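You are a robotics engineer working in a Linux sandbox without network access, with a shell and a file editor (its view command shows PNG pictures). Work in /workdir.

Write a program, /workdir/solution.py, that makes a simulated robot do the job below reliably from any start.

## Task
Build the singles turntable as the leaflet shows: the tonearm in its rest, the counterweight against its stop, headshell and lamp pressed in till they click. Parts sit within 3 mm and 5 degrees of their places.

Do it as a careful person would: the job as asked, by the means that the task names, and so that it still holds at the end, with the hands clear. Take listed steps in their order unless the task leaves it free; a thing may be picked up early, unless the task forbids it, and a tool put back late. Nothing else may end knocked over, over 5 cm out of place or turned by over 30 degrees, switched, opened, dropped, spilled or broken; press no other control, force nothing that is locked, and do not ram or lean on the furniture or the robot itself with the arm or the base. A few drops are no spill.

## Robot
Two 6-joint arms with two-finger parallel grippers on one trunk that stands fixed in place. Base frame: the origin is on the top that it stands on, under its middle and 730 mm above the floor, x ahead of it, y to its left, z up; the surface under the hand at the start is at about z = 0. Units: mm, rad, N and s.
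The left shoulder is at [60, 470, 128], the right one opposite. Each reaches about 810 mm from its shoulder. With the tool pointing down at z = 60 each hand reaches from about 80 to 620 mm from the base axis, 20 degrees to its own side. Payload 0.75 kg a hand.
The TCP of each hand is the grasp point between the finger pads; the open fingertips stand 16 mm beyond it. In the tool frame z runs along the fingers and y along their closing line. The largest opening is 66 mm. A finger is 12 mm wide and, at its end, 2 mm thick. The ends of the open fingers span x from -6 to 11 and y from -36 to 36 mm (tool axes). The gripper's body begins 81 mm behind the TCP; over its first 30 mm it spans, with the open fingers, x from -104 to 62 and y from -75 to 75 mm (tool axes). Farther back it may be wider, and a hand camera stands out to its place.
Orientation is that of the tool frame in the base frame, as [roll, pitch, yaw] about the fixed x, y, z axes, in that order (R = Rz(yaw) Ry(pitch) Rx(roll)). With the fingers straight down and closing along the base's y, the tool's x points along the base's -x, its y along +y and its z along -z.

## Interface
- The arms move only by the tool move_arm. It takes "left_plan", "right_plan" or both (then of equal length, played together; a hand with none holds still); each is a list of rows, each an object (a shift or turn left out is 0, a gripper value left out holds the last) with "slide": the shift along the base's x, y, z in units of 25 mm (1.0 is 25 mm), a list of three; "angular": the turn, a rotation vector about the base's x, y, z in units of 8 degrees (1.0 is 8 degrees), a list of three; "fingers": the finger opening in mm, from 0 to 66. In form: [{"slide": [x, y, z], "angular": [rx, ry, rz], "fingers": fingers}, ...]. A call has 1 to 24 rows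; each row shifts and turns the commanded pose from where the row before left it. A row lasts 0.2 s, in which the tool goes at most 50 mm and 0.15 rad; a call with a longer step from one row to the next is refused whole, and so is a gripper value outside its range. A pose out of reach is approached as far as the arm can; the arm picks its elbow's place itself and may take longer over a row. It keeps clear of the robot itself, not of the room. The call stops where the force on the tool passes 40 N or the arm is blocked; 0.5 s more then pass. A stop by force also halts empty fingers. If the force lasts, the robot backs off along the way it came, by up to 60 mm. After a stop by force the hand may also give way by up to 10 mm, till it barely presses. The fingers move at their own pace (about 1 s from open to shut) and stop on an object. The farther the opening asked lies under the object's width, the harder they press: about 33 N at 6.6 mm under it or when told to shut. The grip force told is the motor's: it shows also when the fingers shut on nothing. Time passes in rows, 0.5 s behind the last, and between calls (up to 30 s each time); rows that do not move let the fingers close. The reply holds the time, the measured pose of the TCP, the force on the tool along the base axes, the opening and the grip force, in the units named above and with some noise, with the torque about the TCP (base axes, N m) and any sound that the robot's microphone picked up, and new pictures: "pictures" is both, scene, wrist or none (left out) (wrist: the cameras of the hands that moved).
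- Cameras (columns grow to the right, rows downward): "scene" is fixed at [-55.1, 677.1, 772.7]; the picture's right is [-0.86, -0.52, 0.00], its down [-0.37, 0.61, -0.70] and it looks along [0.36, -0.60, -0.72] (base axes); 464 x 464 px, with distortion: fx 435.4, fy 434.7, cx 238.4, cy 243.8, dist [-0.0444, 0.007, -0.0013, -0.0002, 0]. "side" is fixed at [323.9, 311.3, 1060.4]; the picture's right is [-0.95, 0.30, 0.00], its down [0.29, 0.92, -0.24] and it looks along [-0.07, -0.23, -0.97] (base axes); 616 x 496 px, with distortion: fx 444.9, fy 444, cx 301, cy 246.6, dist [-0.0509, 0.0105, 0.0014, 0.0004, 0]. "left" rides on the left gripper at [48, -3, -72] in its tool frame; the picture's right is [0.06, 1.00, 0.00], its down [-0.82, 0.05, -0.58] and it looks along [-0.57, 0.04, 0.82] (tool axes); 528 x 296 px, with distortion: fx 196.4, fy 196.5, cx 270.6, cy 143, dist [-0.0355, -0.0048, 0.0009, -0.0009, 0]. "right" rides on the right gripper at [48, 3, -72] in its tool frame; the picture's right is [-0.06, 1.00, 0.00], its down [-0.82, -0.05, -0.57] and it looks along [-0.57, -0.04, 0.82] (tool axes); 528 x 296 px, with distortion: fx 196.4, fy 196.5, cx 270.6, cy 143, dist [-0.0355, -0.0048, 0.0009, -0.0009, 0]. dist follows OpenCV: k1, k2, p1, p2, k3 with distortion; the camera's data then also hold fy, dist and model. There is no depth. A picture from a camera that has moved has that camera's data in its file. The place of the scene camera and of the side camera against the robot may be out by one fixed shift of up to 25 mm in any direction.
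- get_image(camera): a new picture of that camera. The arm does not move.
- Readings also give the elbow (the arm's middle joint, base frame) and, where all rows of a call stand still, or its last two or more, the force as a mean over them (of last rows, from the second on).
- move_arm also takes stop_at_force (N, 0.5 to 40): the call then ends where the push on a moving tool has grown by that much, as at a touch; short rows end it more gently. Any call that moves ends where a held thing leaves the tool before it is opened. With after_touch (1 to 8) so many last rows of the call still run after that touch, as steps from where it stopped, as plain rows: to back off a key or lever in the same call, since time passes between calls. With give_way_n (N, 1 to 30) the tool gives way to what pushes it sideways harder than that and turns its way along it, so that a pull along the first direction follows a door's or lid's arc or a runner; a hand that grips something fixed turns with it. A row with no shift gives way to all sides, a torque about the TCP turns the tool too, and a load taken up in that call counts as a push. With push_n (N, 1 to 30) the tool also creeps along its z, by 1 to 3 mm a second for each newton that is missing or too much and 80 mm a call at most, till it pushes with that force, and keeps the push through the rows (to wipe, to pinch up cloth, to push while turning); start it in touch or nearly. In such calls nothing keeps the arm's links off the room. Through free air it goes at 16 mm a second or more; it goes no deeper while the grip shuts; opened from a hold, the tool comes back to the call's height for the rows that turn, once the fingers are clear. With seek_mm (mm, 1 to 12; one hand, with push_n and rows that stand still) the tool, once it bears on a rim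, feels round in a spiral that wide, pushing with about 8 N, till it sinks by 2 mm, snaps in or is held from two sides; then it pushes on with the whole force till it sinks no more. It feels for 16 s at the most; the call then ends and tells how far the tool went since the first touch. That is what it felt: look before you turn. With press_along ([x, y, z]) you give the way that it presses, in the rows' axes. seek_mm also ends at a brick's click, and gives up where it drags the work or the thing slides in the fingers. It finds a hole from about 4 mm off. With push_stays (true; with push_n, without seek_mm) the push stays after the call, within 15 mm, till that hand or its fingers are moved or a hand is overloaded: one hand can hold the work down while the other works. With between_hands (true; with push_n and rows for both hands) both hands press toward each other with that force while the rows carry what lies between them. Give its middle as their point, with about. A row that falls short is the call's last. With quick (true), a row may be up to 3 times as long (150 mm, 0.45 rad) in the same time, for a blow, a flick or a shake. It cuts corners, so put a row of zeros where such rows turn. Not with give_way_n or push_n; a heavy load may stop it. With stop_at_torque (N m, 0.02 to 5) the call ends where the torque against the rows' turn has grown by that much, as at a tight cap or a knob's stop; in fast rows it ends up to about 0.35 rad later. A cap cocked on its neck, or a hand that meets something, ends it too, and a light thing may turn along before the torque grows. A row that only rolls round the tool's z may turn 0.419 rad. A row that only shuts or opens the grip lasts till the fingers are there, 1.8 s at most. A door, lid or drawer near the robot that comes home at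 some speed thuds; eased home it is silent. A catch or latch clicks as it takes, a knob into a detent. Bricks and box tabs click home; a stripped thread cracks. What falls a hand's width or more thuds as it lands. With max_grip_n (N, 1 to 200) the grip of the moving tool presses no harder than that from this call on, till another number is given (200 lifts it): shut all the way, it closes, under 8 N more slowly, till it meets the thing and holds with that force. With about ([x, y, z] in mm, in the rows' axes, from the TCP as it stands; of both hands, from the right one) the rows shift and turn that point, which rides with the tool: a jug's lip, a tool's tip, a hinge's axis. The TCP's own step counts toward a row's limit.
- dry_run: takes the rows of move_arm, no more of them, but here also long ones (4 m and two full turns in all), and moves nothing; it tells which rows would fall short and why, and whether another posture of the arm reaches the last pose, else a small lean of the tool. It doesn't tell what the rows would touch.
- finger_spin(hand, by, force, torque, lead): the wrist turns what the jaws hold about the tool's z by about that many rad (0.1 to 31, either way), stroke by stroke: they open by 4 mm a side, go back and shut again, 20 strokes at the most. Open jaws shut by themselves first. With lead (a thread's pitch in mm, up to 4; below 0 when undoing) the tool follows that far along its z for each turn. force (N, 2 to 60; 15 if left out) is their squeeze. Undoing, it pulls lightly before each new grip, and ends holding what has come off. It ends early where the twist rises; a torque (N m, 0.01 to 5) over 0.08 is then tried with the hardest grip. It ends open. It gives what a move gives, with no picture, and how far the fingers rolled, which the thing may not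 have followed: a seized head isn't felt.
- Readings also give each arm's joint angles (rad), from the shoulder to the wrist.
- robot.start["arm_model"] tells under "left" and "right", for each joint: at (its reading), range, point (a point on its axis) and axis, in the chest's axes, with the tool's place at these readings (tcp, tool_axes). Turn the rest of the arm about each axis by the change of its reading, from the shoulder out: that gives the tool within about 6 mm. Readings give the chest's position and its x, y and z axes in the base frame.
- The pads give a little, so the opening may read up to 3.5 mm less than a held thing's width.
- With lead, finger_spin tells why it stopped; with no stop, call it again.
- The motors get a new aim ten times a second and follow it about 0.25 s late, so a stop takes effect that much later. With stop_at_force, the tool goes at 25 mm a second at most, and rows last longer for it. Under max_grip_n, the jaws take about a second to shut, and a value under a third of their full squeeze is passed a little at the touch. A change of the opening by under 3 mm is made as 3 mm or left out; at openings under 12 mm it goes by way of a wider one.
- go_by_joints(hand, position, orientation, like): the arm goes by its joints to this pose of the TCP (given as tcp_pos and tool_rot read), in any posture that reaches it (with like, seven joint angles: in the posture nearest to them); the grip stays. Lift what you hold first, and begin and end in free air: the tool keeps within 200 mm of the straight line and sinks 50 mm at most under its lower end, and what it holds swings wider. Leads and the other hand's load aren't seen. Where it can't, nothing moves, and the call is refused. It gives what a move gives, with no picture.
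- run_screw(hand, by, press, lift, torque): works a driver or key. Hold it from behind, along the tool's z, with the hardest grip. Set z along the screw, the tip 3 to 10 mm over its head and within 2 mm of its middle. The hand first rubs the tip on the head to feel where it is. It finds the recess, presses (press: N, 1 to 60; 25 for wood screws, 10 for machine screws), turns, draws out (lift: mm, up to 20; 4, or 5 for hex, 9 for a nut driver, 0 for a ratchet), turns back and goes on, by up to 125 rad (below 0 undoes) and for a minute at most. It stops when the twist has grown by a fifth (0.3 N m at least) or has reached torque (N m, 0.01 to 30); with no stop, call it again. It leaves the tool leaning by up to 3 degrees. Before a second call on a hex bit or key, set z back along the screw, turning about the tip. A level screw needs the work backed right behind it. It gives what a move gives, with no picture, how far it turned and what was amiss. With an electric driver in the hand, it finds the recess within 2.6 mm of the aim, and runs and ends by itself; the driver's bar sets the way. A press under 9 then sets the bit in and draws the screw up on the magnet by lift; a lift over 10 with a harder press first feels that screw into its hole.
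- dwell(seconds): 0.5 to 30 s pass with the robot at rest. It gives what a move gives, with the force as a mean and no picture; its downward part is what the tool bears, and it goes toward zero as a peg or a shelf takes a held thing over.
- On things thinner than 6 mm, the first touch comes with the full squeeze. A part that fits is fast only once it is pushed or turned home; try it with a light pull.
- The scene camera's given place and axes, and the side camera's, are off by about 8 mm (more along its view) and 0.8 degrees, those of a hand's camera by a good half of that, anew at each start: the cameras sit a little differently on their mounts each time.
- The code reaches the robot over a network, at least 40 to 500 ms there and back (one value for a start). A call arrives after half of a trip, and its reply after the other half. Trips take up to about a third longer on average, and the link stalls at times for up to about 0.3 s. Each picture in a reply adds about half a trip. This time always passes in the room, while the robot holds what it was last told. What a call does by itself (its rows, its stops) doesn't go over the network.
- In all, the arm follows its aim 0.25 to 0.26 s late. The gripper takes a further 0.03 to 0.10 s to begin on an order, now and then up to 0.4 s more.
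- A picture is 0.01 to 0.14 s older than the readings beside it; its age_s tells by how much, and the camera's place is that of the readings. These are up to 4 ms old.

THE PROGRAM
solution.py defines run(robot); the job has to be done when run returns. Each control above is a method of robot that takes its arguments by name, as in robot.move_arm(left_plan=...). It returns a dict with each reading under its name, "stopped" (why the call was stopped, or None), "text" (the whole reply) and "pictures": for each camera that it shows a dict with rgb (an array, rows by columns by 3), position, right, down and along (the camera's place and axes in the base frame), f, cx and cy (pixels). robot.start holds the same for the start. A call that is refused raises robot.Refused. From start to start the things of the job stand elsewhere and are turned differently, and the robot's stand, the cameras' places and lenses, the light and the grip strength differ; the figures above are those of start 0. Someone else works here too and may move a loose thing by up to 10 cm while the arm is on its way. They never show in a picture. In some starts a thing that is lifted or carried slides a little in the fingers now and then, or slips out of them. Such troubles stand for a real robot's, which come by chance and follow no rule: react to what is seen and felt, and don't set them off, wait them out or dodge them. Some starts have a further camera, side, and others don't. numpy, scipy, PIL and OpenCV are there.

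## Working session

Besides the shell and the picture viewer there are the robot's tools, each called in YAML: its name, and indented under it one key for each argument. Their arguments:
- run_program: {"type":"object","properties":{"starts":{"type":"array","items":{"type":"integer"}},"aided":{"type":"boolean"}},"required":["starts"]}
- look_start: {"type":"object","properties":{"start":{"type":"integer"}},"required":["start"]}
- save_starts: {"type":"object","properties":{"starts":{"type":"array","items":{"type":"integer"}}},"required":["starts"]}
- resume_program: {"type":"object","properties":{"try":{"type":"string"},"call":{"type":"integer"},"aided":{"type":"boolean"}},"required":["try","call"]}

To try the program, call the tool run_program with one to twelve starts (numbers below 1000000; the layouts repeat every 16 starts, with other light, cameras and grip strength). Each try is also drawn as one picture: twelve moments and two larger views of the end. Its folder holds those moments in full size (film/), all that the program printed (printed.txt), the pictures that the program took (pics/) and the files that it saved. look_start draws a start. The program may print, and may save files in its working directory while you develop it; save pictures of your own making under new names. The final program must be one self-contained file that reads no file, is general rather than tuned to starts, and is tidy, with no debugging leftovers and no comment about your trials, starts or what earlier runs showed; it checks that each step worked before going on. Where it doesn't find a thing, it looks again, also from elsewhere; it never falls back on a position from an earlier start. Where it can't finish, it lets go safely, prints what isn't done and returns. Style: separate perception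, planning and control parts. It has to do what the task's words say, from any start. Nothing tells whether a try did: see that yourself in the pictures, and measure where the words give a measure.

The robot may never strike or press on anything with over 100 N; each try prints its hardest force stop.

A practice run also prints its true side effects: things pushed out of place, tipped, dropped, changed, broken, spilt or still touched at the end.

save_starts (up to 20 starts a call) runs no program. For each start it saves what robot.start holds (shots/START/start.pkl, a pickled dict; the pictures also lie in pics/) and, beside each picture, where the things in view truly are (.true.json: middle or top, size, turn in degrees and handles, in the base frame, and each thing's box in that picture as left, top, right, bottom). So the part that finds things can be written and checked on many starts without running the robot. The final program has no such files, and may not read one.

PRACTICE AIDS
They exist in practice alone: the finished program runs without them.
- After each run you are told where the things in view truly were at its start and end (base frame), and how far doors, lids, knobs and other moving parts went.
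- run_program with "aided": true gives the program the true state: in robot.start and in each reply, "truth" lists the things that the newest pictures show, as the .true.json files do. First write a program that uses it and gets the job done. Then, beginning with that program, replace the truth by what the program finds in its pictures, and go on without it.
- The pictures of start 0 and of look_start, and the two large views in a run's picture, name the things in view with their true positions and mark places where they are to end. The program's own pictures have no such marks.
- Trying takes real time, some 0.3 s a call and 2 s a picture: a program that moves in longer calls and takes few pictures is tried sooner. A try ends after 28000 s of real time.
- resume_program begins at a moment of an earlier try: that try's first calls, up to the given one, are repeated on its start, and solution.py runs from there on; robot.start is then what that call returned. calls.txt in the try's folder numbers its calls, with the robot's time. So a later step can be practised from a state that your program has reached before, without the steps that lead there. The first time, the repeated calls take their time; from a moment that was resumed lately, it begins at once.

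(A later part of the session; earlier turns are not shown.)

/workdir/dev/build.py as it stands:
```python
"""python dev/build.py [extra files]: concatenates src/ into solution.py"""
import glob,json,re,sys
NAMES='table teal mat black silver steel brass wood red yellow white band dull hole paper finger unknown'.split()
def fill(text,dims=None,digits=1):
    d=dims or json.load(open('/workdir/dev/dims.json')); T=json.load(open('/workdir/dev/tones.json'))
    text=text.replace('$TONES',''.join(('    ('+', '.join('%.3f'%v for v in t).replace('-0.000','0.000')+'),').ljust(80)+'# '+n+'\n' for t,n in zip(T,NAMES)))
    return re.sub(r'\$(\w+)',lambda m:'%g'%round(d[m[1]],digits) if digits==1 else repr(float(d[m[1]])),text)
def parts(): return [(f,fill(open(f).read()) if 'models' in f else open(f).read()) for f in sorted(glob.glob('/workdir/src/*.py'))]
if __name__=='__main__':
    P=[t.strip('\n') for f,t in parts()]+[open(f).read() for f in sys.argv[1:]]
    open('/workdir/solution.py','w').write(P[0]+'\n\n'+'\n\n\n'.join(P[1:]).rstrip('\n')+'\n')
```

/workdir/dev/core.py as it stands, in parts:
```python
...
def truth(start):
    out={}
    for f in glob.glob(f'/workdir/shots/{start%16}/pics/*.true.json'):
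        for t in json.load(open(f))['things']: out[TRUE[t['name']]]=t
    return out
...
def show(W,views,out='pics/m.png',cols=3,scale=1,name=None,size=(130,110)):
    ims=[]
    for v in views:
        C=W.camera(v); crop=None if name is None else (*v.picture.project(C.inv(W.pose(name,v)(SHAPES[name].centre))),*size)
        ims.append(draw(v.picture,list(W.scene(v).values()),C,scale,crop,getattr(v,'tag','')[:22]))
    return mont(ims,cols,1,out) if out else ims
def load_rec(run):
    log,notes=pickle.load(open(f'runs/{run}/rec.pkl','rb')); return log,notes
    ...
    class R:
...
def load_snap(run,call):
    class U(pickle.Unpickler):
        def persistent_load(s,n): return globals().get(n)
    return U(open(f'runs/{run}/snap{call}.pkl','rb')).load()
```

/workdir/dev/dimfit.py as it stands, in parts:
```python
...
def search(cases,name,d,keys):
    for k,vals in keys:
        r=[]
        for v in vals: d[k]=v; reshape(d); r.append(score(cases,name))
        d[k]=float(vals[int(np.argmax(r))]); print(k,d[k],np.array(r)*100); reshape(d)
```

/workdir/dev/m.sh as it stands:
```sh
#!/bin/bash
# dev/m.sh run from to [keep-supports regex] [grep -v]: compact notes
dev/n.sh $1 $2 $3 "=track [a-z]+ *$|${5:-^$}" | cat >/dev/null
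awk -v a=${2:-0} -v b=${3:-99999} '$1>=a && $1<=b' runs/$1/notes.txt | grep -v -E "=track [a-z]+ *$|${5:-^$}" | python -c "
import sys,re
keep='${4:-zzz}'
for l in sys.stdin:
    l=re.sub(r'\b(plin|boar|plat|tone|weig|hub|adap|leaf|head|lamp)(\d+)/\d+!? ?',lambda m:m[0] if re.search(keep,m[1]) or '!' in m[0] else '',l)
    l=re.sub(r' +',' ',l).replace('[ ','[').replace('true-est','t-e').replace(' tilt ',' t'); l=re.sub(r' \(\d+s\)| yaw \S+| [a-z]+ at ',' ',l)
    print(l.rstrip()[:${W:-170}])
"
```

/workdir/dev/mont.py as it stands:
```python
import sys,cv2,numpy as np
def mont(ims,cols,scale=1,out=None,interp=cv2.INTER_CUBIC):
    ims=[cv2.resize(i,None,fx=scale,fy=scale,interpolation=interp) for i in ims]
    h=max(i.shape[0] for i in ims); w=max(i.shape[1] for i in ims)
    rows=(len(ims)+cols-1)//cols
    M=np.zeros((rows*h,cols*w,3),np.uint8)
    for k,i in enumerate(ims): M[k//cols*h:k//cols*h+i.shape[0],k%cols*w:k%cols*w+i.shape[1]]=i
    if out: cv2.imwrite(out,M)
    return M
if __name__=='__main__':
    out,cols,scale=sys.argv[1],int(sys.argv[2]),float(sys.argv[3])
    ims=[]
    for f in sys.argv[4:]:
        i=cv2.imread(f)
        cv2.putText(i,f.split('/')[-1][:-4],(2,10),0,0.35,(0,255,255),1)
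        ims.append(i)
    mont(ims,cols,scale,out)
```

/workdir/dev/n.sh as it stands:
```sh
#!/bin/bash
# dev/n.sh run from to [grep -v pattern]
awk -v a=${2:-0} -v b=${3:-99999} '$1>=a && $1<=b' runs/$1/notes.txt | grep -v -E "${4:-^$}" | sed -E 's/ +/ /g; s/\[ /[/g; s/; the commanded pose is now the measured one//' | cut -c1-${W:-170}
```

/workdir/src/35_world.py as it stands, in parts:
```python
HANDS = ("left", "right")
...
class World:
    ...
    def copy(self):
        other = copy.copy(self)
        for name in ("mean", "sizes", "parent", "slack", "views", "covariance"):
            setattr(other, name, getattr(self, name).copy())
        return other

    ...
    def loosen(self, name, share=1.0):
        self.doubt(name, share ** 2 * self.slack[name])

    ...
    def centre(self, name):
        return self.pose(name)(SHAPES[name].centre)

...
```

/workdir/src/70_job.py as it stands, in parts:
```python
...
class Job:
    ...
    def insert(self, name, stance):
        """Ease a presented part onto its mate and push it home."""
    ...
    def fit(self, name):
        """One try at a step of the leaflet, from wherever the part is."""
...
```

```bash
cd /workdir && grep -n -E "UNABLE|CRASH" runs/021_start1/notes.txt | cut -c1-140; grep -n -E "lamp" runs/021_start1/notes.txt | grep -E "locate|choose" | cut -c1-160 | head; ls runs/021_start1/*.pkl | tr '\n' ' '; cat dev/p1.py | head -60
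```

```text
187: 170  UNABLE fit weight : the weight does not seem to sit right
322: 301   UNABLE take lamp : the lamp lies where no hand can take it
338: 311   UNABLE take lamp : the lamp lies where no hand can take it
355: 321   UNABLE take lamp : the lamp lies where no hand can take it
371: 331   UNABLE take lamp : the lamp lies where no hand can take it
387: 341   UNABLE take lamp : the lamp lies where no hand can take it
403: 351   UNABLE take lamp : the lamp lies where no hand can take it
419: 361   UNABLE take lamp : the lamp lies where no hand can take it
435: 371   UNABLE take lamp : the lamp lies where no hand can take it
282: 244  locate lamp (821s)
318: 301  =locate lamp  lamp at [ 205.3 -124.8   23.4] tilt 89.0 true-est [ 1.7 -0.2 -0.4] tilt 90 yaw -71.0 
321: 301   =choose_grip lamp   49s
330: 306  locate lamp (1006s)
334: 311  =locate lamp  lamp at [ 205.2 -125.    23.8] tilt 90.1 true-est [ 1.8  0.  -0.8] tilt 90 yaw -71.0 
337: 311   =choose_grip lamp   48s
347: 316  locate lamp (1088s)
351: 321  =locate lamp  lamp at [ 205.  -125.2   23.7] tilt 90.4 true-est [ 2.   0.2 -0.7] tilt 90 yaw -71.0 
354: 321   =choose_grip lamp   42s
363: 326  locate lamp (1172s)
runs/021_start1/rec.pkl runs/021_start1/snap112.pkl runs/021_start1/snap126.pkl runs/021_start1/snap141.pkl runs/021_start1/snap155.pkl runs/021_start1/snap172.pkl runs/021_start1/snap187.pkl runs/021_start1/snap202.pkl runs/021_start1/snap213.pkl runs/021_start1/snap227.pkl runs/021_start1/snap24.pkl runs/021_start1/snap244.pkl runs/021_start1/snap301.pkl runs/021_start1/snap311.pkl runs/021_start1/snap321.pkl runs/021_start1/snap331.pkl runs/021_start1/snap341.pkl runs/021_start1/snap351.pkl runs/021_start1/snap361.pkl runs/021_start1/snap38.pkl runs/021_start1/snap54.pkl runs/021_start1/snap68.pkl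 runs/021_start1/snap83.pkl runs/021_start1/snap97.pkl from core import *
def ds(st): return '%s z%.0f d%d lean %.0f c%.1f op%.0f'%(st.hand[0],st.grip.held.inv(st.grip.spot)[2],st.grip.spot[2],degrees_between(st.tool.R[:,2],-Z),st.cost,st.opening)
for s in map(int,sys.argv[1:]):
    W,V=load_views(f'008_start{s}',s); G,_=pickle.load(open(f'dev/gt/008_start{s}.pkl','rb'))
    for n in G.parent: W.put(n,G.pose(n),spread(1,1))
    for n,p in PARTS.items():
        if n in os.environ.get('N','hub adapter lamp'):
            t0=time.time(); st=choose_grip(W,n); o=f'{s} {n} {time.time()-t0:.0f}s '
            if st:
                lv=Planner(W,st.hand).leaving(n,st.grip); o+='take '+ds(st)
                if lv: o+=' | leave '+ds(lv)
                if not lv or lv.cost>12:
                    W.put(n,st.grip.held,SLIPPING,st.hand); t0=time.time(); h=Relay(W,n,st.hand).plan(st.grip,lv.cost if lv else 40)
                    if h: o+=f' | HAND {time.time()-t0:.0f}s c{h.cost:.1f} '+ds(h.giving)+' > '+ds(h.taking)+' at '+str(h.taking.tool.t.round())+' | '+ds(Planner(W,h.taking.hand).leaving(n,h.taking.grip))
            print(o,flush=True)
        W.put(n,W.pose(p.mate)@p.seat,spread(1,1))
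```

```bash
cd /workdir && grep -n -E "UNABLE|CRASH" runs/021_start5/notes.txt | cut -c1-140; W=150 dev/m.sh 021_start5 100 230 'adap' '=sight|=look left *$|=look right *$|=push|=home_in|locate plinth' | grep -v -E "=look (left|right) *$" | sed -n '1,200p' | grep -A60 "fit adapter" | head -75
```

```text
74:  83  UNABLE fit platter : the platter does not seem to sit right
100: 101    UNABLE grasp adapter : the adapter is no longer where it was
166: 176  UNABLE make_ready adapter : the adapter cannot be seated as it is held
237: 257  UNABLE make_ready adapter : the adapter cannot be seated as it is held
289: 318  UNABLE make_ready adapter : the adapter cannot be seated as it is held
341: 379  UNABLE make_ready adapter : the adapter cannot be seated as it is held
 101 fit adapter
 107 locate adapter
 113 =locate adapter [217.8 -323.6 8.5] t1.2 t-e [8.2 0.6 -0.5] t0
 113 =sits adapter False aside 478.0 short -83.2 t1.9 [217.8 -323.6 8.5] t1.2 t-e [8.2 0.6 -0.5] t0
 113 take adapter
 113 =choose_grip adapter <right w37 d13 lean30 op55 c2.6> 32s
 113 grasp adapter
 115 =look right adap72/70
 117 =look right adap72/79
 119 =grasp adapter [6.4 0. 18.1] gap 35.3
 121 =look right adap72/110 | held [5.7 -0. 17. ] ax [-24. 0. -52.] gap 35.3 | [219.2 -322.8 52.5] t5.4 t-e [6.8 0.8 -0.5] t0
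 121 =take adapter [219.2 -322.8 52.5] t5.4 t-e [6.8 0.8 -0.5] t0
 121 hand_over adapter
 125 =look right adap53/101 | held [5.8 -0. 16.8] ax [-24.2 -0. -51.9] gap 35.3 | [340.9 -4.8 201.9] t102.5 t-e [4.1 -0.2 -0.9] t107
 125 grasp adapter
 128 =look left adap69/35
 130 =look left adap75/49
 132 =grasp adapter [3.5 0. -2.7] gap 35.3
 135 =look left adap60/96 | held [2.3 -0.2 -1.5] ax [-1.8 0.3 57.3] gap 35.3 | [342. -3.5 202.9] t104.4 t-e [4. -1.5 -0.9] t107
 135 =hand_over adapter [342. -3.5 202.9] t104.4 t-e [4. -1.5 -0.9] t107
 135 hand_over adapter
 139 =look left adap56/102 | held [2.4 -0.3 -1.4] ax [-2.7 1. 57.2] gap 35.3 | [339.2 -7.8 197.7] t105.6 t-e [4.8 -1.2 -0.7] t108
 139 grasp adapter
 142 =look right adap78/53
 144 =look right adap72/71
 146 =grasp adapter [4.2 0. 16.7] gap 35.3
 149 =look right adap49/105 | held [3.8 -0. 16.9] ax [-26.5 -0.7 -50.8] gap 35.3 | [339.9 -9.1 198.2] t103.5 t-e [4.1 0.1 -1.2] t108
 149 =hand_over adapter [339.9 -9.1 198.2] t103.5 t-e [4.1 0.1 -1.2] t108
 149 hand_over adapter
 152 =look right adap52/107 | held [3.7 0. 17.1] ax [-27.3 -1.1 -50.4] gap 35.3 | [339.4 -7. 197.3] t103.8 t-e [4.6 -1. -1.3] t108
 152 grasp adapter
 154 =look left adap75/35
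 156 =look left adap76/50
 158 =grasp adapter [4. 0. -2.6] gap 35.3
 161 =look left adap59/97 | held [3. -0.2 -1.5] ax [-2.4 0.3 57.2] gap 35.3 | [340.9 -6.2 198.7] t105.9 t-e [5.1 -0.8 -0.7] t108
 161 =hand_over adapter [340.9 -6.2 198.7] t105.9 t-e [5.1 -0.8 -0.7] t108
 161 hand_over adapter
 165 =look left adap57/102 | held [3. -0.3 -1.4] ax [-3.1 0.8 57.2] gap 35.3 | [339.8 -7.8 198.5] t105.7 t-e [5.2 -1.2 -1.5] t107
 165 grasp adapter
 168 =look right adap78/49
 170 =look right adap71/73
 173 =grasp adapter [5.4 0. 17.5] gap 35.3
 176 =look right adap53/101 | held [4.2 -0. 17.6] ax [-25.8 -0.3 -51.2] gap 35.3 | [339. -7.9 195.2] t101.7 t-e [4. -0.1 -1.2] t107
 176 =hand_over adapter [339. -7.9 195.2] t101.7 t-e [4. -0.1 -1.2] t107
 176 UNABLE make_ready adapter : the adapter cannot be seated as it is held
 176 =withdraw adapter aside 158.1 short 106.9 t101.9
 176 put_down adapter
 182 =press right 2N aside 438.6 short -70.0 t0.4 gap 35.3
 184 =put_down adapter [209.5 -280.8 20.8] t0.7 t-e [6.5 -0.2 -12.8] t0
 184 fit adapter
 190 locate adapter
 196 =locate adapter [208.7 -280.6 9. ] t1.1 t-e [7.3 -0.4 -1. ] t0
 196 =sits adapter False aside 438.3 short -81.8 t1.7 [208.7 -280.6 9. ] t1.1 t-e [7.3 -0.4 -1. ] t0
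 196 take adapter
 196 =choose_grip adapter <right w37 d13 lean30 op55 c2.4> 20s
 196 grasp adapter
 198 =look right adap74/70
 200 =look right adap71/91
 203 =grasp adapter [6. 0. 18.4] gap 36.1
 205 =look right adap72/111 | held [5.7 -0. 17.5] ax [-24.2 -0.2 -51.9] gap 36.1 | [210. -280.7 52.7] t5.3 t-e [6. -0.3 -1.7] t0
 205 =take adapter [210. -280.7 52.7] t5.3 t-e [6. -0.3 -1.7] t0
 205 hand_over adapter
 208 =look right adap52/102 | held [5.8 -0. 17.4] ax [-24. -0.2 -52. ] gap 36.1 | [339.6 -6.2 200.5] t102.1 t-e [4.4 0.2 -0.5] t107
 208 grasp adapter
 210 =look left adap72/31
 212 =look left adap73/50
 214 =grasp adapter [3.4 0. -1.9] gap 36.3
 217 =look left adap58/93 | held [2.5 -0.2 -0.8] ax [-1.6 0.5 57.3] gap 36.3 | [341. -5. 201.6] t103.8 t-e [5. -1. -0.6] t107
 217 =hand_over adapter [341. -5. 201.6] t103.8 t-e [5. -1. -0.6] t107
 217 hand_over adapter
 221 =look left adap54/103 | held [2.6 -0.3 -0.7] ax [-2.3 1. 57.2] gap 36.3 | [339.1 -8. 198.3] t105.5 t-e [4.9 -1. -1.3] t108
 221 grasp adapter
 224 =look right adap74/59
 226 =look right adap70/70
 228 =grasp adapter [4.2 0. 17.2] gap 36.3
```

```bash
cd /workdir && export OMP_NUM_THREADS=1 OPENBLAS_NUM_THREADS=1 && cat > dev/v1.py <<'E'
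from core import *
run,call=sys.argv[1],int(sys.argv[2]); name=sys.argv[3] if len(sys.argv)>3 else None
S,_=load_snap(run,call); W=S['world']
print({n:(W.parent[n],W.centre(n).round(1)) for n in W.parent if W.parent[n] not in HANDS})
show(W,W.views[-2:],'pics/m.png',2,1.5 if not name else 4,name,(160,120))
E
python dev/v1.py 021_start1 311 && ls runs/021_start1 | head -30; ls runs/021_start1/film
```

```text
{'board': (None, array([ 223.9, -206. ,   29.4])), 'leaflet': (None, array([532.7,  24.9, 133.2])), 'hub': ('plinth', array([227.1, 140. ,  63.5])), 'platter': ('plinth', array([226.5, 140. ,  66.5])), 'adapter': ('plinth', array([227.1, 139.8,  88. ])), 'tonearm': ('plinth', array([255.1,  -4.4,  91.7])), 'weight': ('plinth', array([325.3,  -4.4, 101.4])), 'headshell': ('plinth', array([151.1,  -4. , 100.6])), 'plinth': (None, array([221.8, 100.1,  53.3])), 'lamp': (None, array([ 205.2, -125. ,   23.8]))}
calls.txt
film
film.png
notes.txt
pics
printed.txt
rec.pkl
snap112.pkl
snap126.pkl
snap141.pkl
snap155.pkl
snap172.pkl
snap187.pkl
snap202.pkl
snap213.pkl
snap227.pkl
snap24.pkl
snap244.pkl
snap301.pkl
snap311.pkl
snap321.pkl
snap331.pkl
snap341.pkl
snap351.pkl
snap361.pkl
snap38.pkl
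snap54.pkl
snap68.pkl
snap83.pkl
snap97.pkl
00_0s.png
01_24s.png
02_102s.png
03_134s.png
04_181s.png
05_250s.png
06_359s.png
07_451s.png
08_567s.png
09_701s.png
10_1038s.png
11_1161s.png
```

View /workdir/pics/m.png

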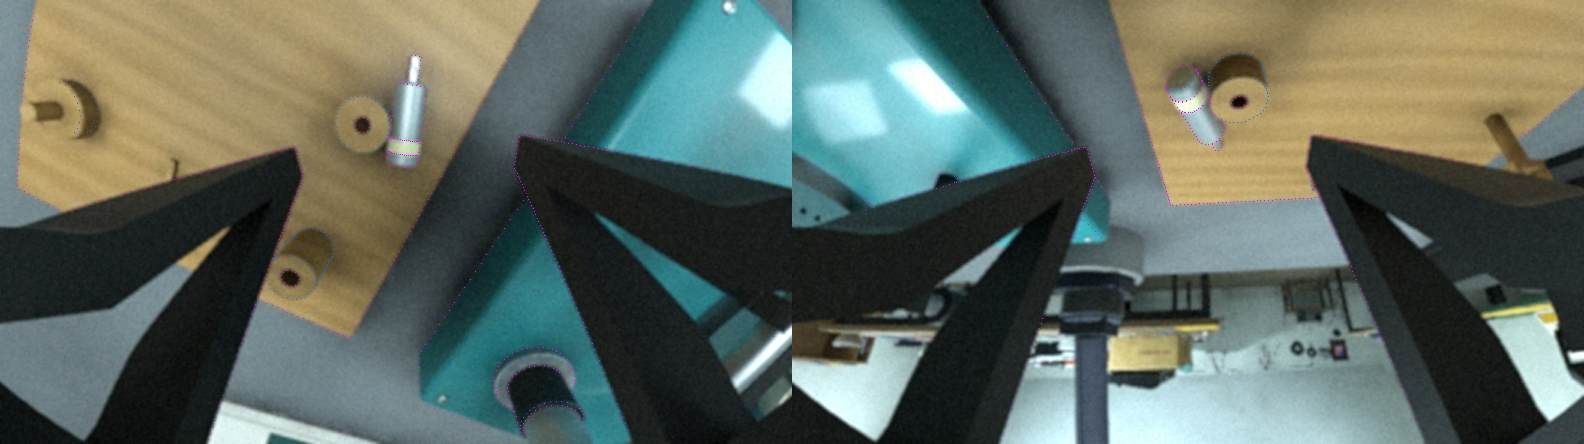

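```bash
cd /workdir && export OMP_NUM_THREADS=1 OPENBLAS_NUM_THREADS=1 && cat dev/dimfit.py | head -70; python - <<'E'
import sys; sys.path.insert(0,'dev')
from core import *
print({k:v for k,v in truth(5)['adapter'].items() if k in('size','centre','top')}, truth(0)['adapter'])
ims=[]
for run,calls in (('021_start5',(121,125,135,149)),('021_start3',(188,283,298,303))):
    log,_=load_rec(run)
    for c in calls:
        p=list(log[c][2]['pictures'].values())[0]; im=np.asarray(p['rgb'])[40:200,170:370,::-1]
        ims.append(cv2.resize(np.ascontiguousarray(im),None,fx=2,fy=2,interpolation=cv2.INTER_CUBIC))
mont(ims,4,1,'pics/m.png')
E
```

```text
"""coordinate search of dims on the summed support of a thing in some views"""
from core import *
import core
def reshape(d):
    g=dict(vars(core)); exec(build.fill(open('src/20_models.py').read(),d,9),g); SHAPES.update(g['SHAPES'])
def score(cases,name):
    t=0;c=0
    for W,V in cases:
        s=W.copy().fit(V,[name],NEAR[1:])[name]; t+=s.share*s.count; c+=s.count
    return t/c
def search(cases,name,d,keys):
    for k,vals in keys:
        r=[]
        for v in vals: d[k]=v; reshape(d); r.append(score(cases,name))
        d[k]=float(vals[int(np.argmax(r))]); print(k,d[k],np.array(r)*100); reshape(d)
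{'centre': [282.0, -331.0, 18.0], 'size': [37.0, 37.0, 15.0]} {'name': 'centre adapter', 'centre': [159.0, -10.0, 8.0], 'size': [37.0, 37.0, 15.0], 'yaw': 97.0, 'tilt': 0, 'foot_top_z': [0.0, 15.0]}
```

View /workdir/pics/m.png

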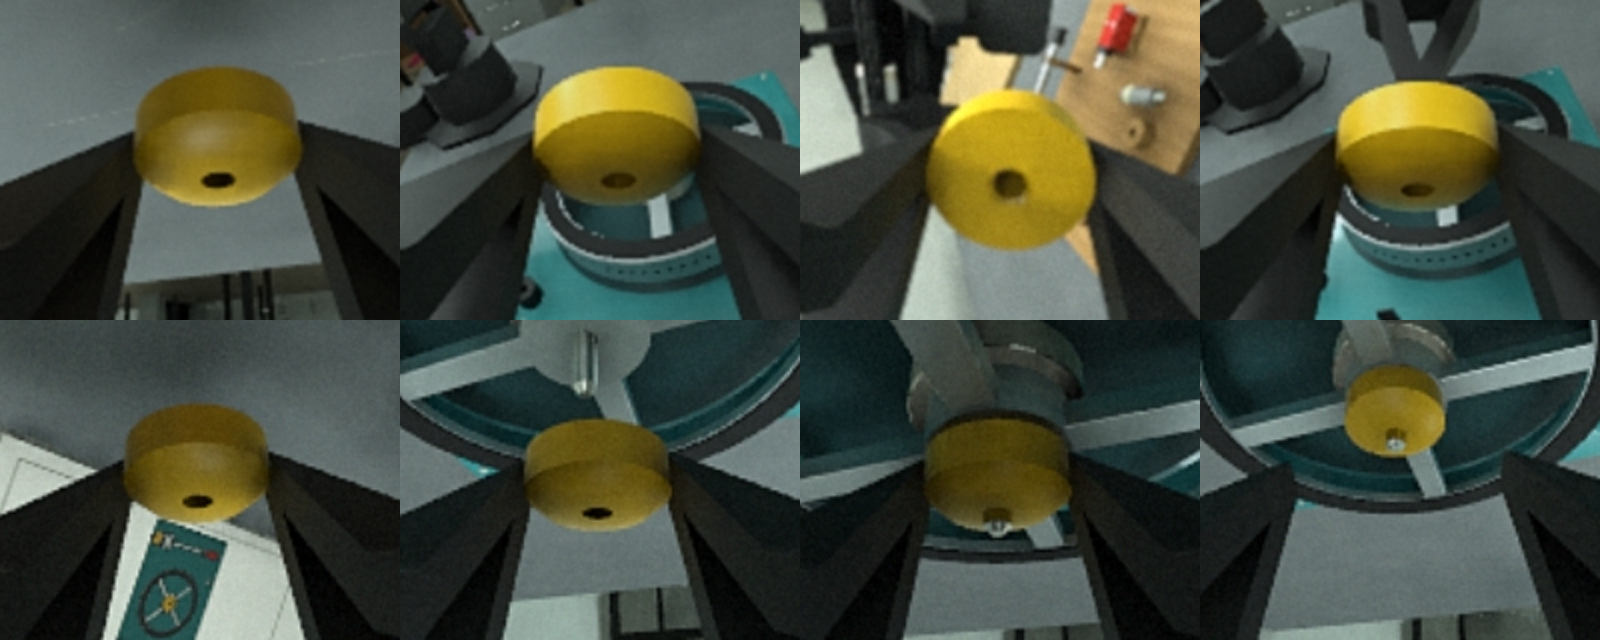

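```bash
cd /workdir && export OMP_NUM_THREADS=1 OPENBLAS_NUM_THREADS=1 && cat > dev/af.py <<'E'
from dimfit import *
cases=[]
for f in sorted(glob.glob('runs/02[01]_start*/snap*.pkl')):
    run,call=f.split('/')[1],int(f.split('snap')[1][:-4])
    S,extra=load_snap(run,call); W=S['world']
    if W.parent.get('adapter') in HANDS:
        h=W.parent['adapter']; v=[v for v in W.views if v.hand==h][-1]
        if abs(v.postures[h].gap-35.5)>2: continue
        W.loosen('adapter',0.5); cases.append((W,[v])); print(run,call,h,W.mean['adapter'].R[:,2]*57.3, W.copy().fit([v],['adapter'])['adapter'])
d=json.load(open('dev/dims.json'))
cases=cases[:12]
for _ in range(2):
  search(cases,'adapter',d,[('ah1',[8,8.5,9,9.5,10,10.5,11]),('ah',[14,14.5,15,15.5]),('ah2',[12,12.5,13,13.4,13.9]),('ar',[18.1,18.3,18.5,18.7]),('ao',[2.9,3.15,3.4,3.7]),('ar2',[3.6,4.5,5.5])])
json.dump(d,open('dev/dims_new.json','w'))
ims=[]
for W,V in cases[:8]:
    W=W.copy(); s=W.fit(V,['adapter'])['adapter']; print(s,W.mean['adapter'].R[:,2]*57.3); ims+=show(W,V,None,scale=3,name='adapter',size=(130,110))
mont(ims,4,1,'pics/m.png')
E
time python dev/af.py
```

```text
021_start0 106 left [  1.02  -0.26 -57.29] Support(share=np.float64(0.7332452461543276), count=np.float64(98.91499999999999))
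021_start1 97 right [-18.32  -0.44 -54.29] Support(share=np.float64(0.6767159307247742), count=np.float64(113.10099999999998))
021_start14 389 right [-29.01  -0.94 -49.4 ] Support(share=np.float64(0.4186089714263255), count=np.float64(85.40799999999999))
021_start15 105 right [-18.09  -0.14 -54.37] Support(share=np.float64(0.6006923214736624), count=np.float64(103.26799999999999))
021_start3 244 right [-26.62  -0.28 -50.74] Support(share=np.float64(0.5175231442049247), count=np.float64(98.77799999999999))
021_start3 279 right [-29.09  -0.87 -49.36] Support(share=np.float64(0.5112409552822769), count=np.float64(80.484))
021_start5 257 right [-26.46  -0.67 -50.82] Support(share=np.float64(0.5044162458545199), count=np.float64(101.50099999999999))
021_start5 318 right [-26.06  -0.58 -51.03] Support(share=np.float64(0.5183081176477402), count=np.float64(100.90799999999999))
021_start7 139 right [ 19.6   -0.09 -53.84] Support(share=np.float64(0.7146384113435191), count=np.float64(94.49000000000001))
ah1 11.0 [58.05 58.52 58.17 57.92 58.35 58.89 59.43]
ah 15.0 [56.49 58.64 59.74 59.34]
ah2 13.9 [59.7  59.73 59.76 59.74 59.77]
ar 18.7 [58.96 58.94 59.78 60.37]
ao 3.7 [59.4  60.28 60.89 61.23]
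ar2 3.6 [61.55 61.23 61.28]
ah1 11.0 [59.24 59.51 59.95 59.54 60.44 60.17 61.55]
ah 15.0 [57.51 59.6  61.55 61.35]
ah2 13.0 [61.54 61.58 61.58 61.55 61.55]
ar 18.7 [60.21 60.25 60.74 61.58]
ao 3.7 [59.32 60.19 61.32 61.58]
ar2 3.6 [61.58 61.27 61.29]
Support(share=np.float64(0.731089771219362), count=np.float64(104.178)) [ -0.7   -0.32 -57.29]
Support(share=np.float64(0.7010721524676828), count=np.float64(112.228)) [-20.14  -0.54 -53.64]
Support(share=np.float64(0.4987157211102169), count=np.float64(87.59799999999998)) [-28.87  -1.17 -49.48]
Support(share=np.float64(0.6225144962564401), count=np.float64(97.578)) [-19.71  -0.3  -53.8 ]
Support(share=np.float64(0.5729685186115575), count=np.float64(95.56799999999998)) [-28.71  -0.55 -49.59]
Support(share=np.float64(0.5482259250651849), count=np.float64(86.374)) [-30.47  -1.25 -48.51]
Support(share=np.float64(0.5481884490247131), count=np.float64(108.99099999999999)) [-28.95  -1.2  -49.43]
Support(share=np.float64(0.5534321669425117), count=np.float64(109.208)) [-28.95  -0.97 -49.44]
real	0m25.521s
user	0m23.038s
sys	0m2.086s
```

View /workdir/pics/m.png

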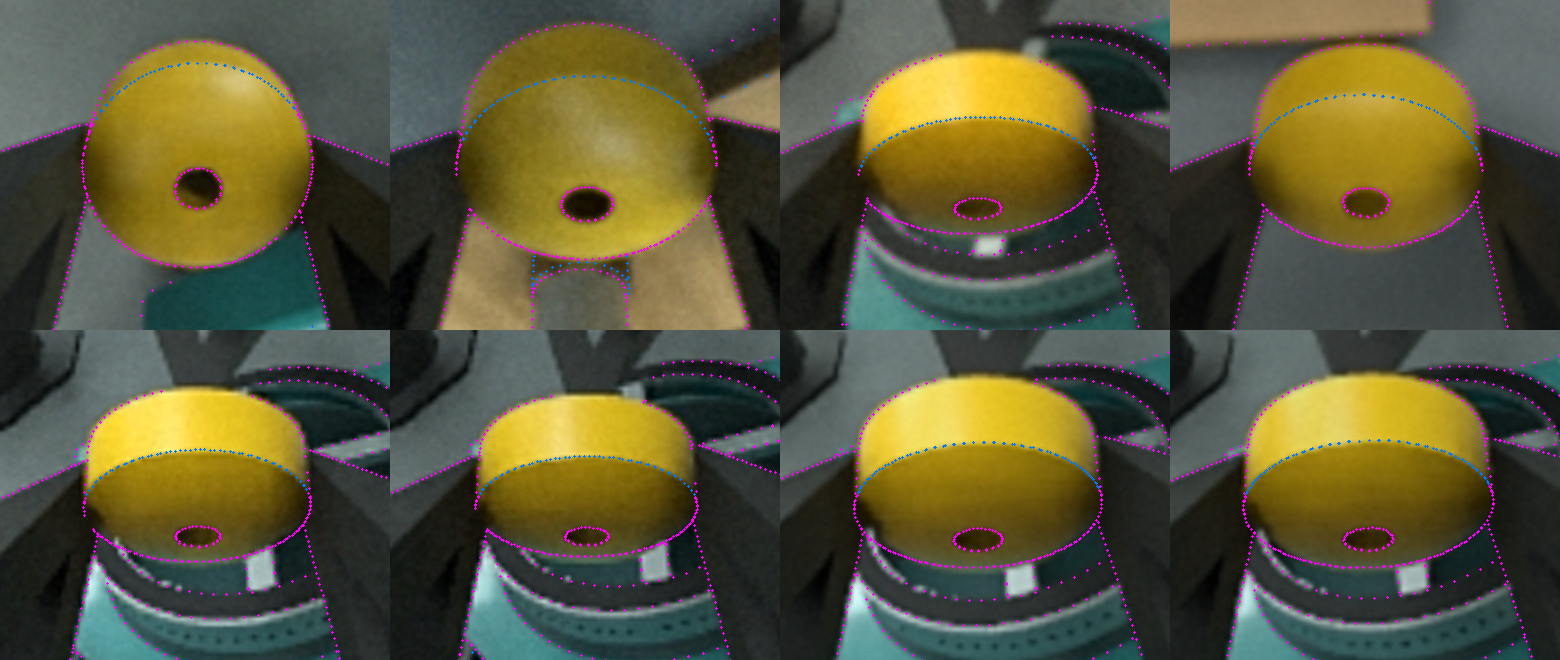

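```bash
cd /workdir && export OMP_NUM_THREADS=1 OPENBLAS_NUM_THREADS=1 && python - <<'E'
import sys; sys.path.insert(0,'dev')
from core import *
for s in range(16): 
    t=truth(s); print(s,{n:(t[n]['centre'],t[n].get('tilt')) for n in ('adapter','hub','lamp','plinth') if n in t})
E
W=170 dev/m.sh 021_start10 84 120 'plat' '=sight|=look left *$|=look right *$|=push|=home_in|locate plinth'; cat src/15_linkage.py | sed -n 1,68p
```

```text
0 {'adapter': ([159.0, -10.0, 8.0], 0), 'hub': ([498.0, -244.0, 39.0], 0), 'lamp': ([320.0, -232.0, 24.0], 90), 'plinth': ([325.0, 100.0, 54.0], 0)}
1 {'adapter': ([237.0, -346.0, 8.0], 0), 'hub': ([89.0, -98.0, 39.0], 0), 'lamp': ([206.0, -124.0, 24.0], 90), 'plinth': ([225.0, 100.0, 54.0], 0)}
2 {'adapter': ([319.0, -230.0, 8.0], 180), 'hub': ([442.0, -92.0, 39.0], 0), 'lamp': ([268.0, -314.0, 23.0], 90), 'plinth': ([275.0, -50.0, 54.0], 0)}
3 {'adapter': ([482.0, -122.0, 8.0], 0), 'hub': ([495.0, 38.0, 39.0], 0), 'lamp': ([270.0, -79.0, 8.0], 90), 'plinth': ([325.0, 100.0, 54.0], 0)}
4 {'adapter': ([216.0, -185.0, 17.0], 38), 'hub': ([358.0, -218.0, 55.0], 0), 'lamp': ([291.0, -246.0, 24.0], 90), 'plinth': ([275.0, 50.0, 54.0], 0)}
5 {'adapter': ([282.0, -331.0, 18.0], 43), 'hub': ([164.0, -204.0, 39.0], 0), 'lamp': ([352.0, -196.0, 24.0], 90), 'plinth': ([325.0, 100.0, 54.0], 0)}
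6 {'adapter': ([440.0, -221.0, 8.0], 0), 'hub': ([330.0, -145.0, 39.0], 0), 'lamp': ([140.0, -150.0, 24.0], 90), 'plinth': ([275.0, 50.0, 54.0], 0)}
7 {'adapter': ([391.0, -233.0, 17.0], 41), 'hub': ([112.0, -300.0, 39.0], 0), 'lamp': ([209.0, -175.0, 21.0], 130), 'plinth': ([275.0, 50.0, 54.0], 0)}
8 {'adapter': ([170.0, -12.0, 8.0], 0), 'hub': ([168.0, -198.0, 39.0], 0), 'lamp': ([361.0, -207.0, 24.0], 90), 'plinth': ([325.0, 50.0, 54.0], 0)}
9 {'adapter': ([418.0, -308.0, 17.0], 35), 'hub': ([402.0, -424.0, 39.0], 0), 'lamp': ([311.0, -168.0, 7.0], 90), 'plinth': ([275.0, 0.0, 54.0], 0)}
10 {'adapter': ([69.0, -117.0, 8.0], 0), 'hub': ([364.0, -175.0, 36.0], 28), 'lamp': ([214.0, -169.0, 23.0], 90), 'plinth': ([225.0, 100.0, 54.0], 0)}
11 {'adapter': ([394.0, -120.0, 8.0], 0), 'hub': ([59.0, -223.0, 39.0], 0), 'lamp': ([274.0, -193.0, 7.0], 90), 'plinth': ([225.0, 0.0, 54.0], 0)}
12 {'adapter': ([207.0, -106.0, 8.0], 0), 'hub': ([403.0, -351.0, 39.0], 0), 'lamp': ([330.0, -124.0, 23.0], 90), 'plinth': ([325.0, 100.0, 54.0], 0)}
13 {'adapter': ([173.0, -313.0, 8.0], 0), 'hub': ([336.0, -559.0, 39.0], 0), 'lamp': ([308.0, -396.0, 24.0], 90), 'plinth': ([325.0, -100.0, 54.0], 0)}
14 {'adapter': ([401.0, -343.0, 8.0], 0), 'hub': ([510.0, -81.0, 25.0], 90), 'lamp': ([358.0, -125.0, 24.0], 90), 'plinth': ([325.0, 100.0, 54.0], 0)}
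15 {'adapter': ([440.0, -224.0, 16.0], 31), 'hub': ([329.0, -243.0, 41.0], 54), 'lamp': ([216.0, -240.0, 7.0], 90)}
 86 =look left plat72/326
 86 =release platter aside 0.3 short -2.8 t0.2
 86 =sits platter False aside 0.3 short -2.8 t0.2 [235.2 139.3 66.1] t0.6 t-e [-5.2 1.7 -0.1] t0
 86 UNABLE fit platter : the platter does not seem to sit right
 86 fit platter
 89 =look left plat75/166
 91 =look left plat69/202
 91 locate platter
 93 =look left
 95 =look left
 95 =locate platter [235.3 139.5 65.6] t0.5 t-e [-5.3 1.5 0.4] t0
 95 =sits platter False aside 0.3 short -3.0 t0.4 [235.3 139.5 65.6] t0.5 t-e [-5.3 1.5 0.4] t0
 95 take platter
 95 =choose_grip platter <left w40.3 d13 lean0 op58 c0.2>
 95 grasp platter
 97 =look left plat71/338
 99 =look left plat66/476
 102 =grasp platter [2. 0. 31.2] gap 39.9
 103 =withdraw platter aside 2.2 short 45.3 t0.6
 104 =track hub [5.9 40.7 31.2]
 104 =look left plat68/532 | held [2.2 -0.1 30.6] ax [0.2 0. -57.3] gap 39.9 | [236.8 140.9 114.3] t0.3 t-e [-5.8 1.1 -0.3] t0
 104 =take platter [236.8 140.9 114.3] t0.3 t-e [-5.8 1.1 -0.3] t0
 104 =make_ready platter <left w40.3 d13 lean1 op58 c0.0>
 104 present platter
 106 =track hub [6. 40.6 23.1]
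 106 =look left plat69/537 | held [2.2 -0.1 30.6] ax [0.3 0. -57.3] gap 39.9 | [235.8 138.3 124.3] t1.2 t-e [-5.8 0.7 -0.3] t1
 106 look_across platter
 106 UNABLE look_across platter : no clear way for the arm
 106 =withdraw platter aside 1.1 short 58.0 t0.7
 106 fit platter
 110 =look right
 113 =look right plat72/42
 113 =make_ready platter <left w40.3 d13 lean2 op58 c1.7>
 113 present platter
 117 =look left plat70/538 | held [2.6 -0.2 30.2] ax [0.1 0.5 -57.3] gap 39.9 | [233.5 136.4 115.8] t1.7 t-e [-5.5 0.6 0.2] t2
 117 look_across platter
 117 UNABLE look_across platter : no clear way for the arm
 117 =withdraw platter aside 2.0 short 49.3 t1.0
 117 put_down platter
 120 =press left 2N aside 268.5 short -45.1 t0.8 gap 39.9
class Linkage:
    """The nominal kinematics of one arm. Its six angles follow the right arm's signs on both sides."""

    JOINTS = [0, 1, 3, 4, 5, 6]

    def __init__(self, model, chest):
        points, axes = np.array(model["point"]), np.array(model["axis"])
        side = np.sign(axes[0][2])
        self.signs = np.array([side, 1, 1, side, 1, side])
        self.base = chest @ Pose(t=points[1])
        upper = points[3] - points[1]
        self.lengths = [np.linalg.norm(v) for v in (upper, points[5] - points[3], model["tcp"] - points[5])]
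        self.crank = np.arctan2(upper @ np.cross(axes[1], Z), upper[2]) - model["at"][1]
        self.limits = np.array(model["range"])[self.JOINTS]

    def angles(self, reading):
        return np.array(reading)[self.JOINTS] * self.signs

    def chain(self, q):
        """The point and the axis of each joint, and the tool's pose."""
        swivel = self.base.R @ rot(Z * q[0])
        fore = swivel @ rot(Y * (q[1] + q[2]))
        rolled = fore @ rot(Z * q[3])
        tool = rolled @ rot(Y * q[4]) @ rot(Z * q[5])
        shoulder = self.base.t
        elbow = shoulder + self.lengths[0] * (swivel @ rot(Y * (q[1] + self.crank)))[:, 2]
        wrist = elbow + self.lengths[1] * fore[:, 2]
        points = np.array([shoulder, shoulder, elbow, wrist, wrist, wrist])
        axes = np.array([swivel[:, 2], swivel[:, 1], swivel[:, 1], fore[:, 2], rolled[:, 1], tool[:, 2]])
        return points, axes, Pose(tool, wrist + self.lengths[2] * tool[:, 2])

    def pose(self, q):
        return self.chain(q)[2]

    def jacobian(self, q):
        points, axes, tool = self.chain(q)
        return np.vstack([np.cross(axes, tool.t - points).T, axes.T])

    def solve(self, pose, like=None):
        """The angles that give a pose (nearest to like, else with the wrist bent down), or None out of reach."""
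        upper, fore, hand = self.lengths
        pose = self.base.inv @ pose
        x, y, z = pose.t - hand * pose.R[:, 2]
        span = np.sqrt(x * x + y * y + z * z)
        cosine = (span ** 2 - upper ** 2 - fore ** 2) / (2 * upper * fore)
        if abs(cosine) >= 1:
            return None
        bend = np.arccos(cosine)
        lean = np.arctan2(np.hypot(x, y), z) - np.arctan2(fore * np.sin(bend), upper + fore * cosine)
        swivel = np.arctan2(y, x)
        w = (rot(Z * swivel) @ rot(Y * (lean + bend))).T @ pose.R
        q = np.array([swivel, lean - self.crank, bend + self.crank, np.arctan2(w[1, 2], w[0, 2]),
                      np.arccos(np.clip(w[2, 2], -1, 1)), np.arctan2(w[2, 1], -w[2, 0])])
        if like is None:
            return q
        options = [q, q * [1, 1, 1, 1, -1, 1] + [0, 0, 0, np.pi, 0, np.pi]]
        options = [like + (option - like + np.pi) % (2 * np.pi) - np.pi for option in options]
        return min(options, key=lambda option: np.abs(option - like).sum())

    def room(self, q):
        """How far the posture keeps from the joints' limits and from a straight elbow or wrist."""
        if q is None:
            return -1.0
        points = self.chain(q)[0]
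        return float(min((q - self.limits[:, 0]).min(), (self.limits[:, 1] - q).min(), q[4] - 0.15,
                         q[2] - self.crank - 0.2, (np.hypot(*(points[3] - points[0])[:2]) - 70) / 200))
```

```bash
cd /workdir && sed -n 1,85p src/10_geometry.py; grep -n "^def \|^class \|    def " src/10_geometry.py | sed -n 14,60p; cat dev/c1.py
```

```text
# ======================================================================================
# Geometry
# ======================================================================================

X, Y, Z = np.eye(3)


def unit(v):
    v = np.asarray(v, float)
    return v / np.maximum(np.linalg.norm(v, axis=-1, keepdims=True), 1e-12)


def skew(v):
    return np.array([[0, -v[2], v[1]], [v[2], 0, -v[0]], [-v[1], v[0], 0]], float)


def rot(vector):
    """The rotation matrix of a rotation vector."""
    return cv2.Rodrigues(np.asarray(vector, float))[0]


def rotvec(matrix):
    return Rotation.from_matrix(matrix).as_rotvec()


def turn(axis, degrees):
    return rot(unit(axis) * np.radians(degrees))


def degrees_between(a, b):
    return float(np.degrees(np.arccos(np.clip(unit(a) @ unit(b), -1, 1))))


def swing(a, b):
    """The least rotation that takes direction a to direction b."""
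    a, b = unit(a), unit(b)
    axis = np.cross(a, b)
    if np.linalg.norm(axis) < 1e-9:
        axis = np.cross(a, X if abs(a[0]) < 0.9 else Y)
    return turn(axis, degrees_between(a, b))


def bearing(v):
    """The compass direction of a vector, in degrees from x toward y."""
    return float(np.degrees(np.arctan2(v[1], v[0])))


def heading(degrees):
    return turn(Z, degrees) @ X


def scatter(count, dimensions):
    """Evenly scattered points in the unit cube."""
    return qmc.Halton(dimensions, scramble=False).random(count + 1)[1:]


def directions(count):
    """Unit vectors spread evenly over the sphere."""
    z = 1 - (2 * np.arange(count) + 1) / count
    angles = np.arange(count) * np.pi * (3 - np.sqrt(5))
    return np.c_[np.sqrt(1 - z * z) * np.cos(angles), np.sqrt(1 - z * z) * np.sin(angles), z]


class Pose:
    """A rigid placement: rotation R, then shift t."""

    def __init__(self, R=None, t=(0, 0, 0)):
        self.R = np.eye(3) if R is None else np.asarray(R, float)
        self.t = np.array(t, float)

    def __matmul__(self, other):
        return Pose(self.R @ other.R, self.R @ other.t + self.t)

    def __call__(self, points):
        return np.asarray(points, float) @ self.R.T + self.t

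    @property
    def inv(self):
        return Pose(self.R.T, -self.R.T @ self.t)

    def moved(self, shift):
        return Pose(self.R, self.t + shift)

    def nudged(self, step):
        """Shifted by step[:3] and turned by step[3:] about its own origin, both in the outer axes."""
71:    def __matmul__(self, other):
74:    def __call__(self, points):
78:    def inv(self):
81:    def moved(self, shift):
84:    def nudged(self, step):
88:    def step_to(self, other):
91:    def toward(self, other, share):
95:class Cone:
98:    def __init__(self, a, b, ra, rb, material, trust=1.0, bore=0.0):
107:    def placed(self, pose):
110:    def at(self, keys):
116:    def outline(self, eye, spacing):
135:    def hit(self, eye, rays):
152:    def _wall(self, o, d, radius, slope, sign):
160:    def distance(self, points):
170:    def lowest(self, up):
177:class Hull:
180:    def __init__(self, corners, material, trust=1.0):
190:    def placed(self, pose):
193:    def at(self, keys):
198:    def outline(self, eye, spacing):
207:    def hit(self, eye, rays):
215:    def distance(self, points):
218:    def lowest(self, up):
222:def rod(axis, through, start, end, radius, material, trust=1.0, end_radius=None, bore=0.0):
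229:def box(xs, ys, zs, material, trust=1.0):
233:class Shape:
238:    def __init__(self, solids, is_round=False):
245:    def lowest(self, up):
248:    def distance(self, points):
252:    def surface(self):
270:    def points(self):
276:    def spots(self):
292:def gap_between(first, second, enough=30.0):
305:def height_over_table(shape, pose):
from core import *
import re
np.set_printoptions(precision=1)
def nominal(n): p=PARTS[n]; return p.seat if p.mate=='plinth' else nominal(p.mate)@p.seat
out={n:[] for n in PARTS}
for run in sorted(glob.glob('runs/'+sys.argv[1]+'_*')):
    run=run[5:]; calls=sorted(int(re.findall(r'\d+',f)[-1]) for f in glob.glob(f'runs/{run}/snap*.pkl')); seen=set()
    for c in calls:
        S,ex=load_snap(run,c); W=S['world']
        for n in S['seated']:
            key=(n,len(S['seated']))
            if key in seen or W.parent.get(n)!='plinth' or len(S['seated'])-list(PARTS).index(n) not in ((2,3) if n!='tonearm' else (1,2,3)): continue
            seen.add(key); P=W.mean[n]; N=nominal(n); ax=P.R[:,2]*np.sign(P.R[:,2]@N.R[:,2])
            out[n].append(np.r_[P.t-N.t,np.degrees(np.cross(N.R[:,2],ax)),len(S['seated'])])
for n,v in out.items():
    v=np.array(v).reshape(-1,7)
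    for k in np.unique(v[:,6]): w=v[v[:,6]==k,:6]; print(n,int(k),len(w),'med',np.median(w,0),'sd',w.std(0))
```

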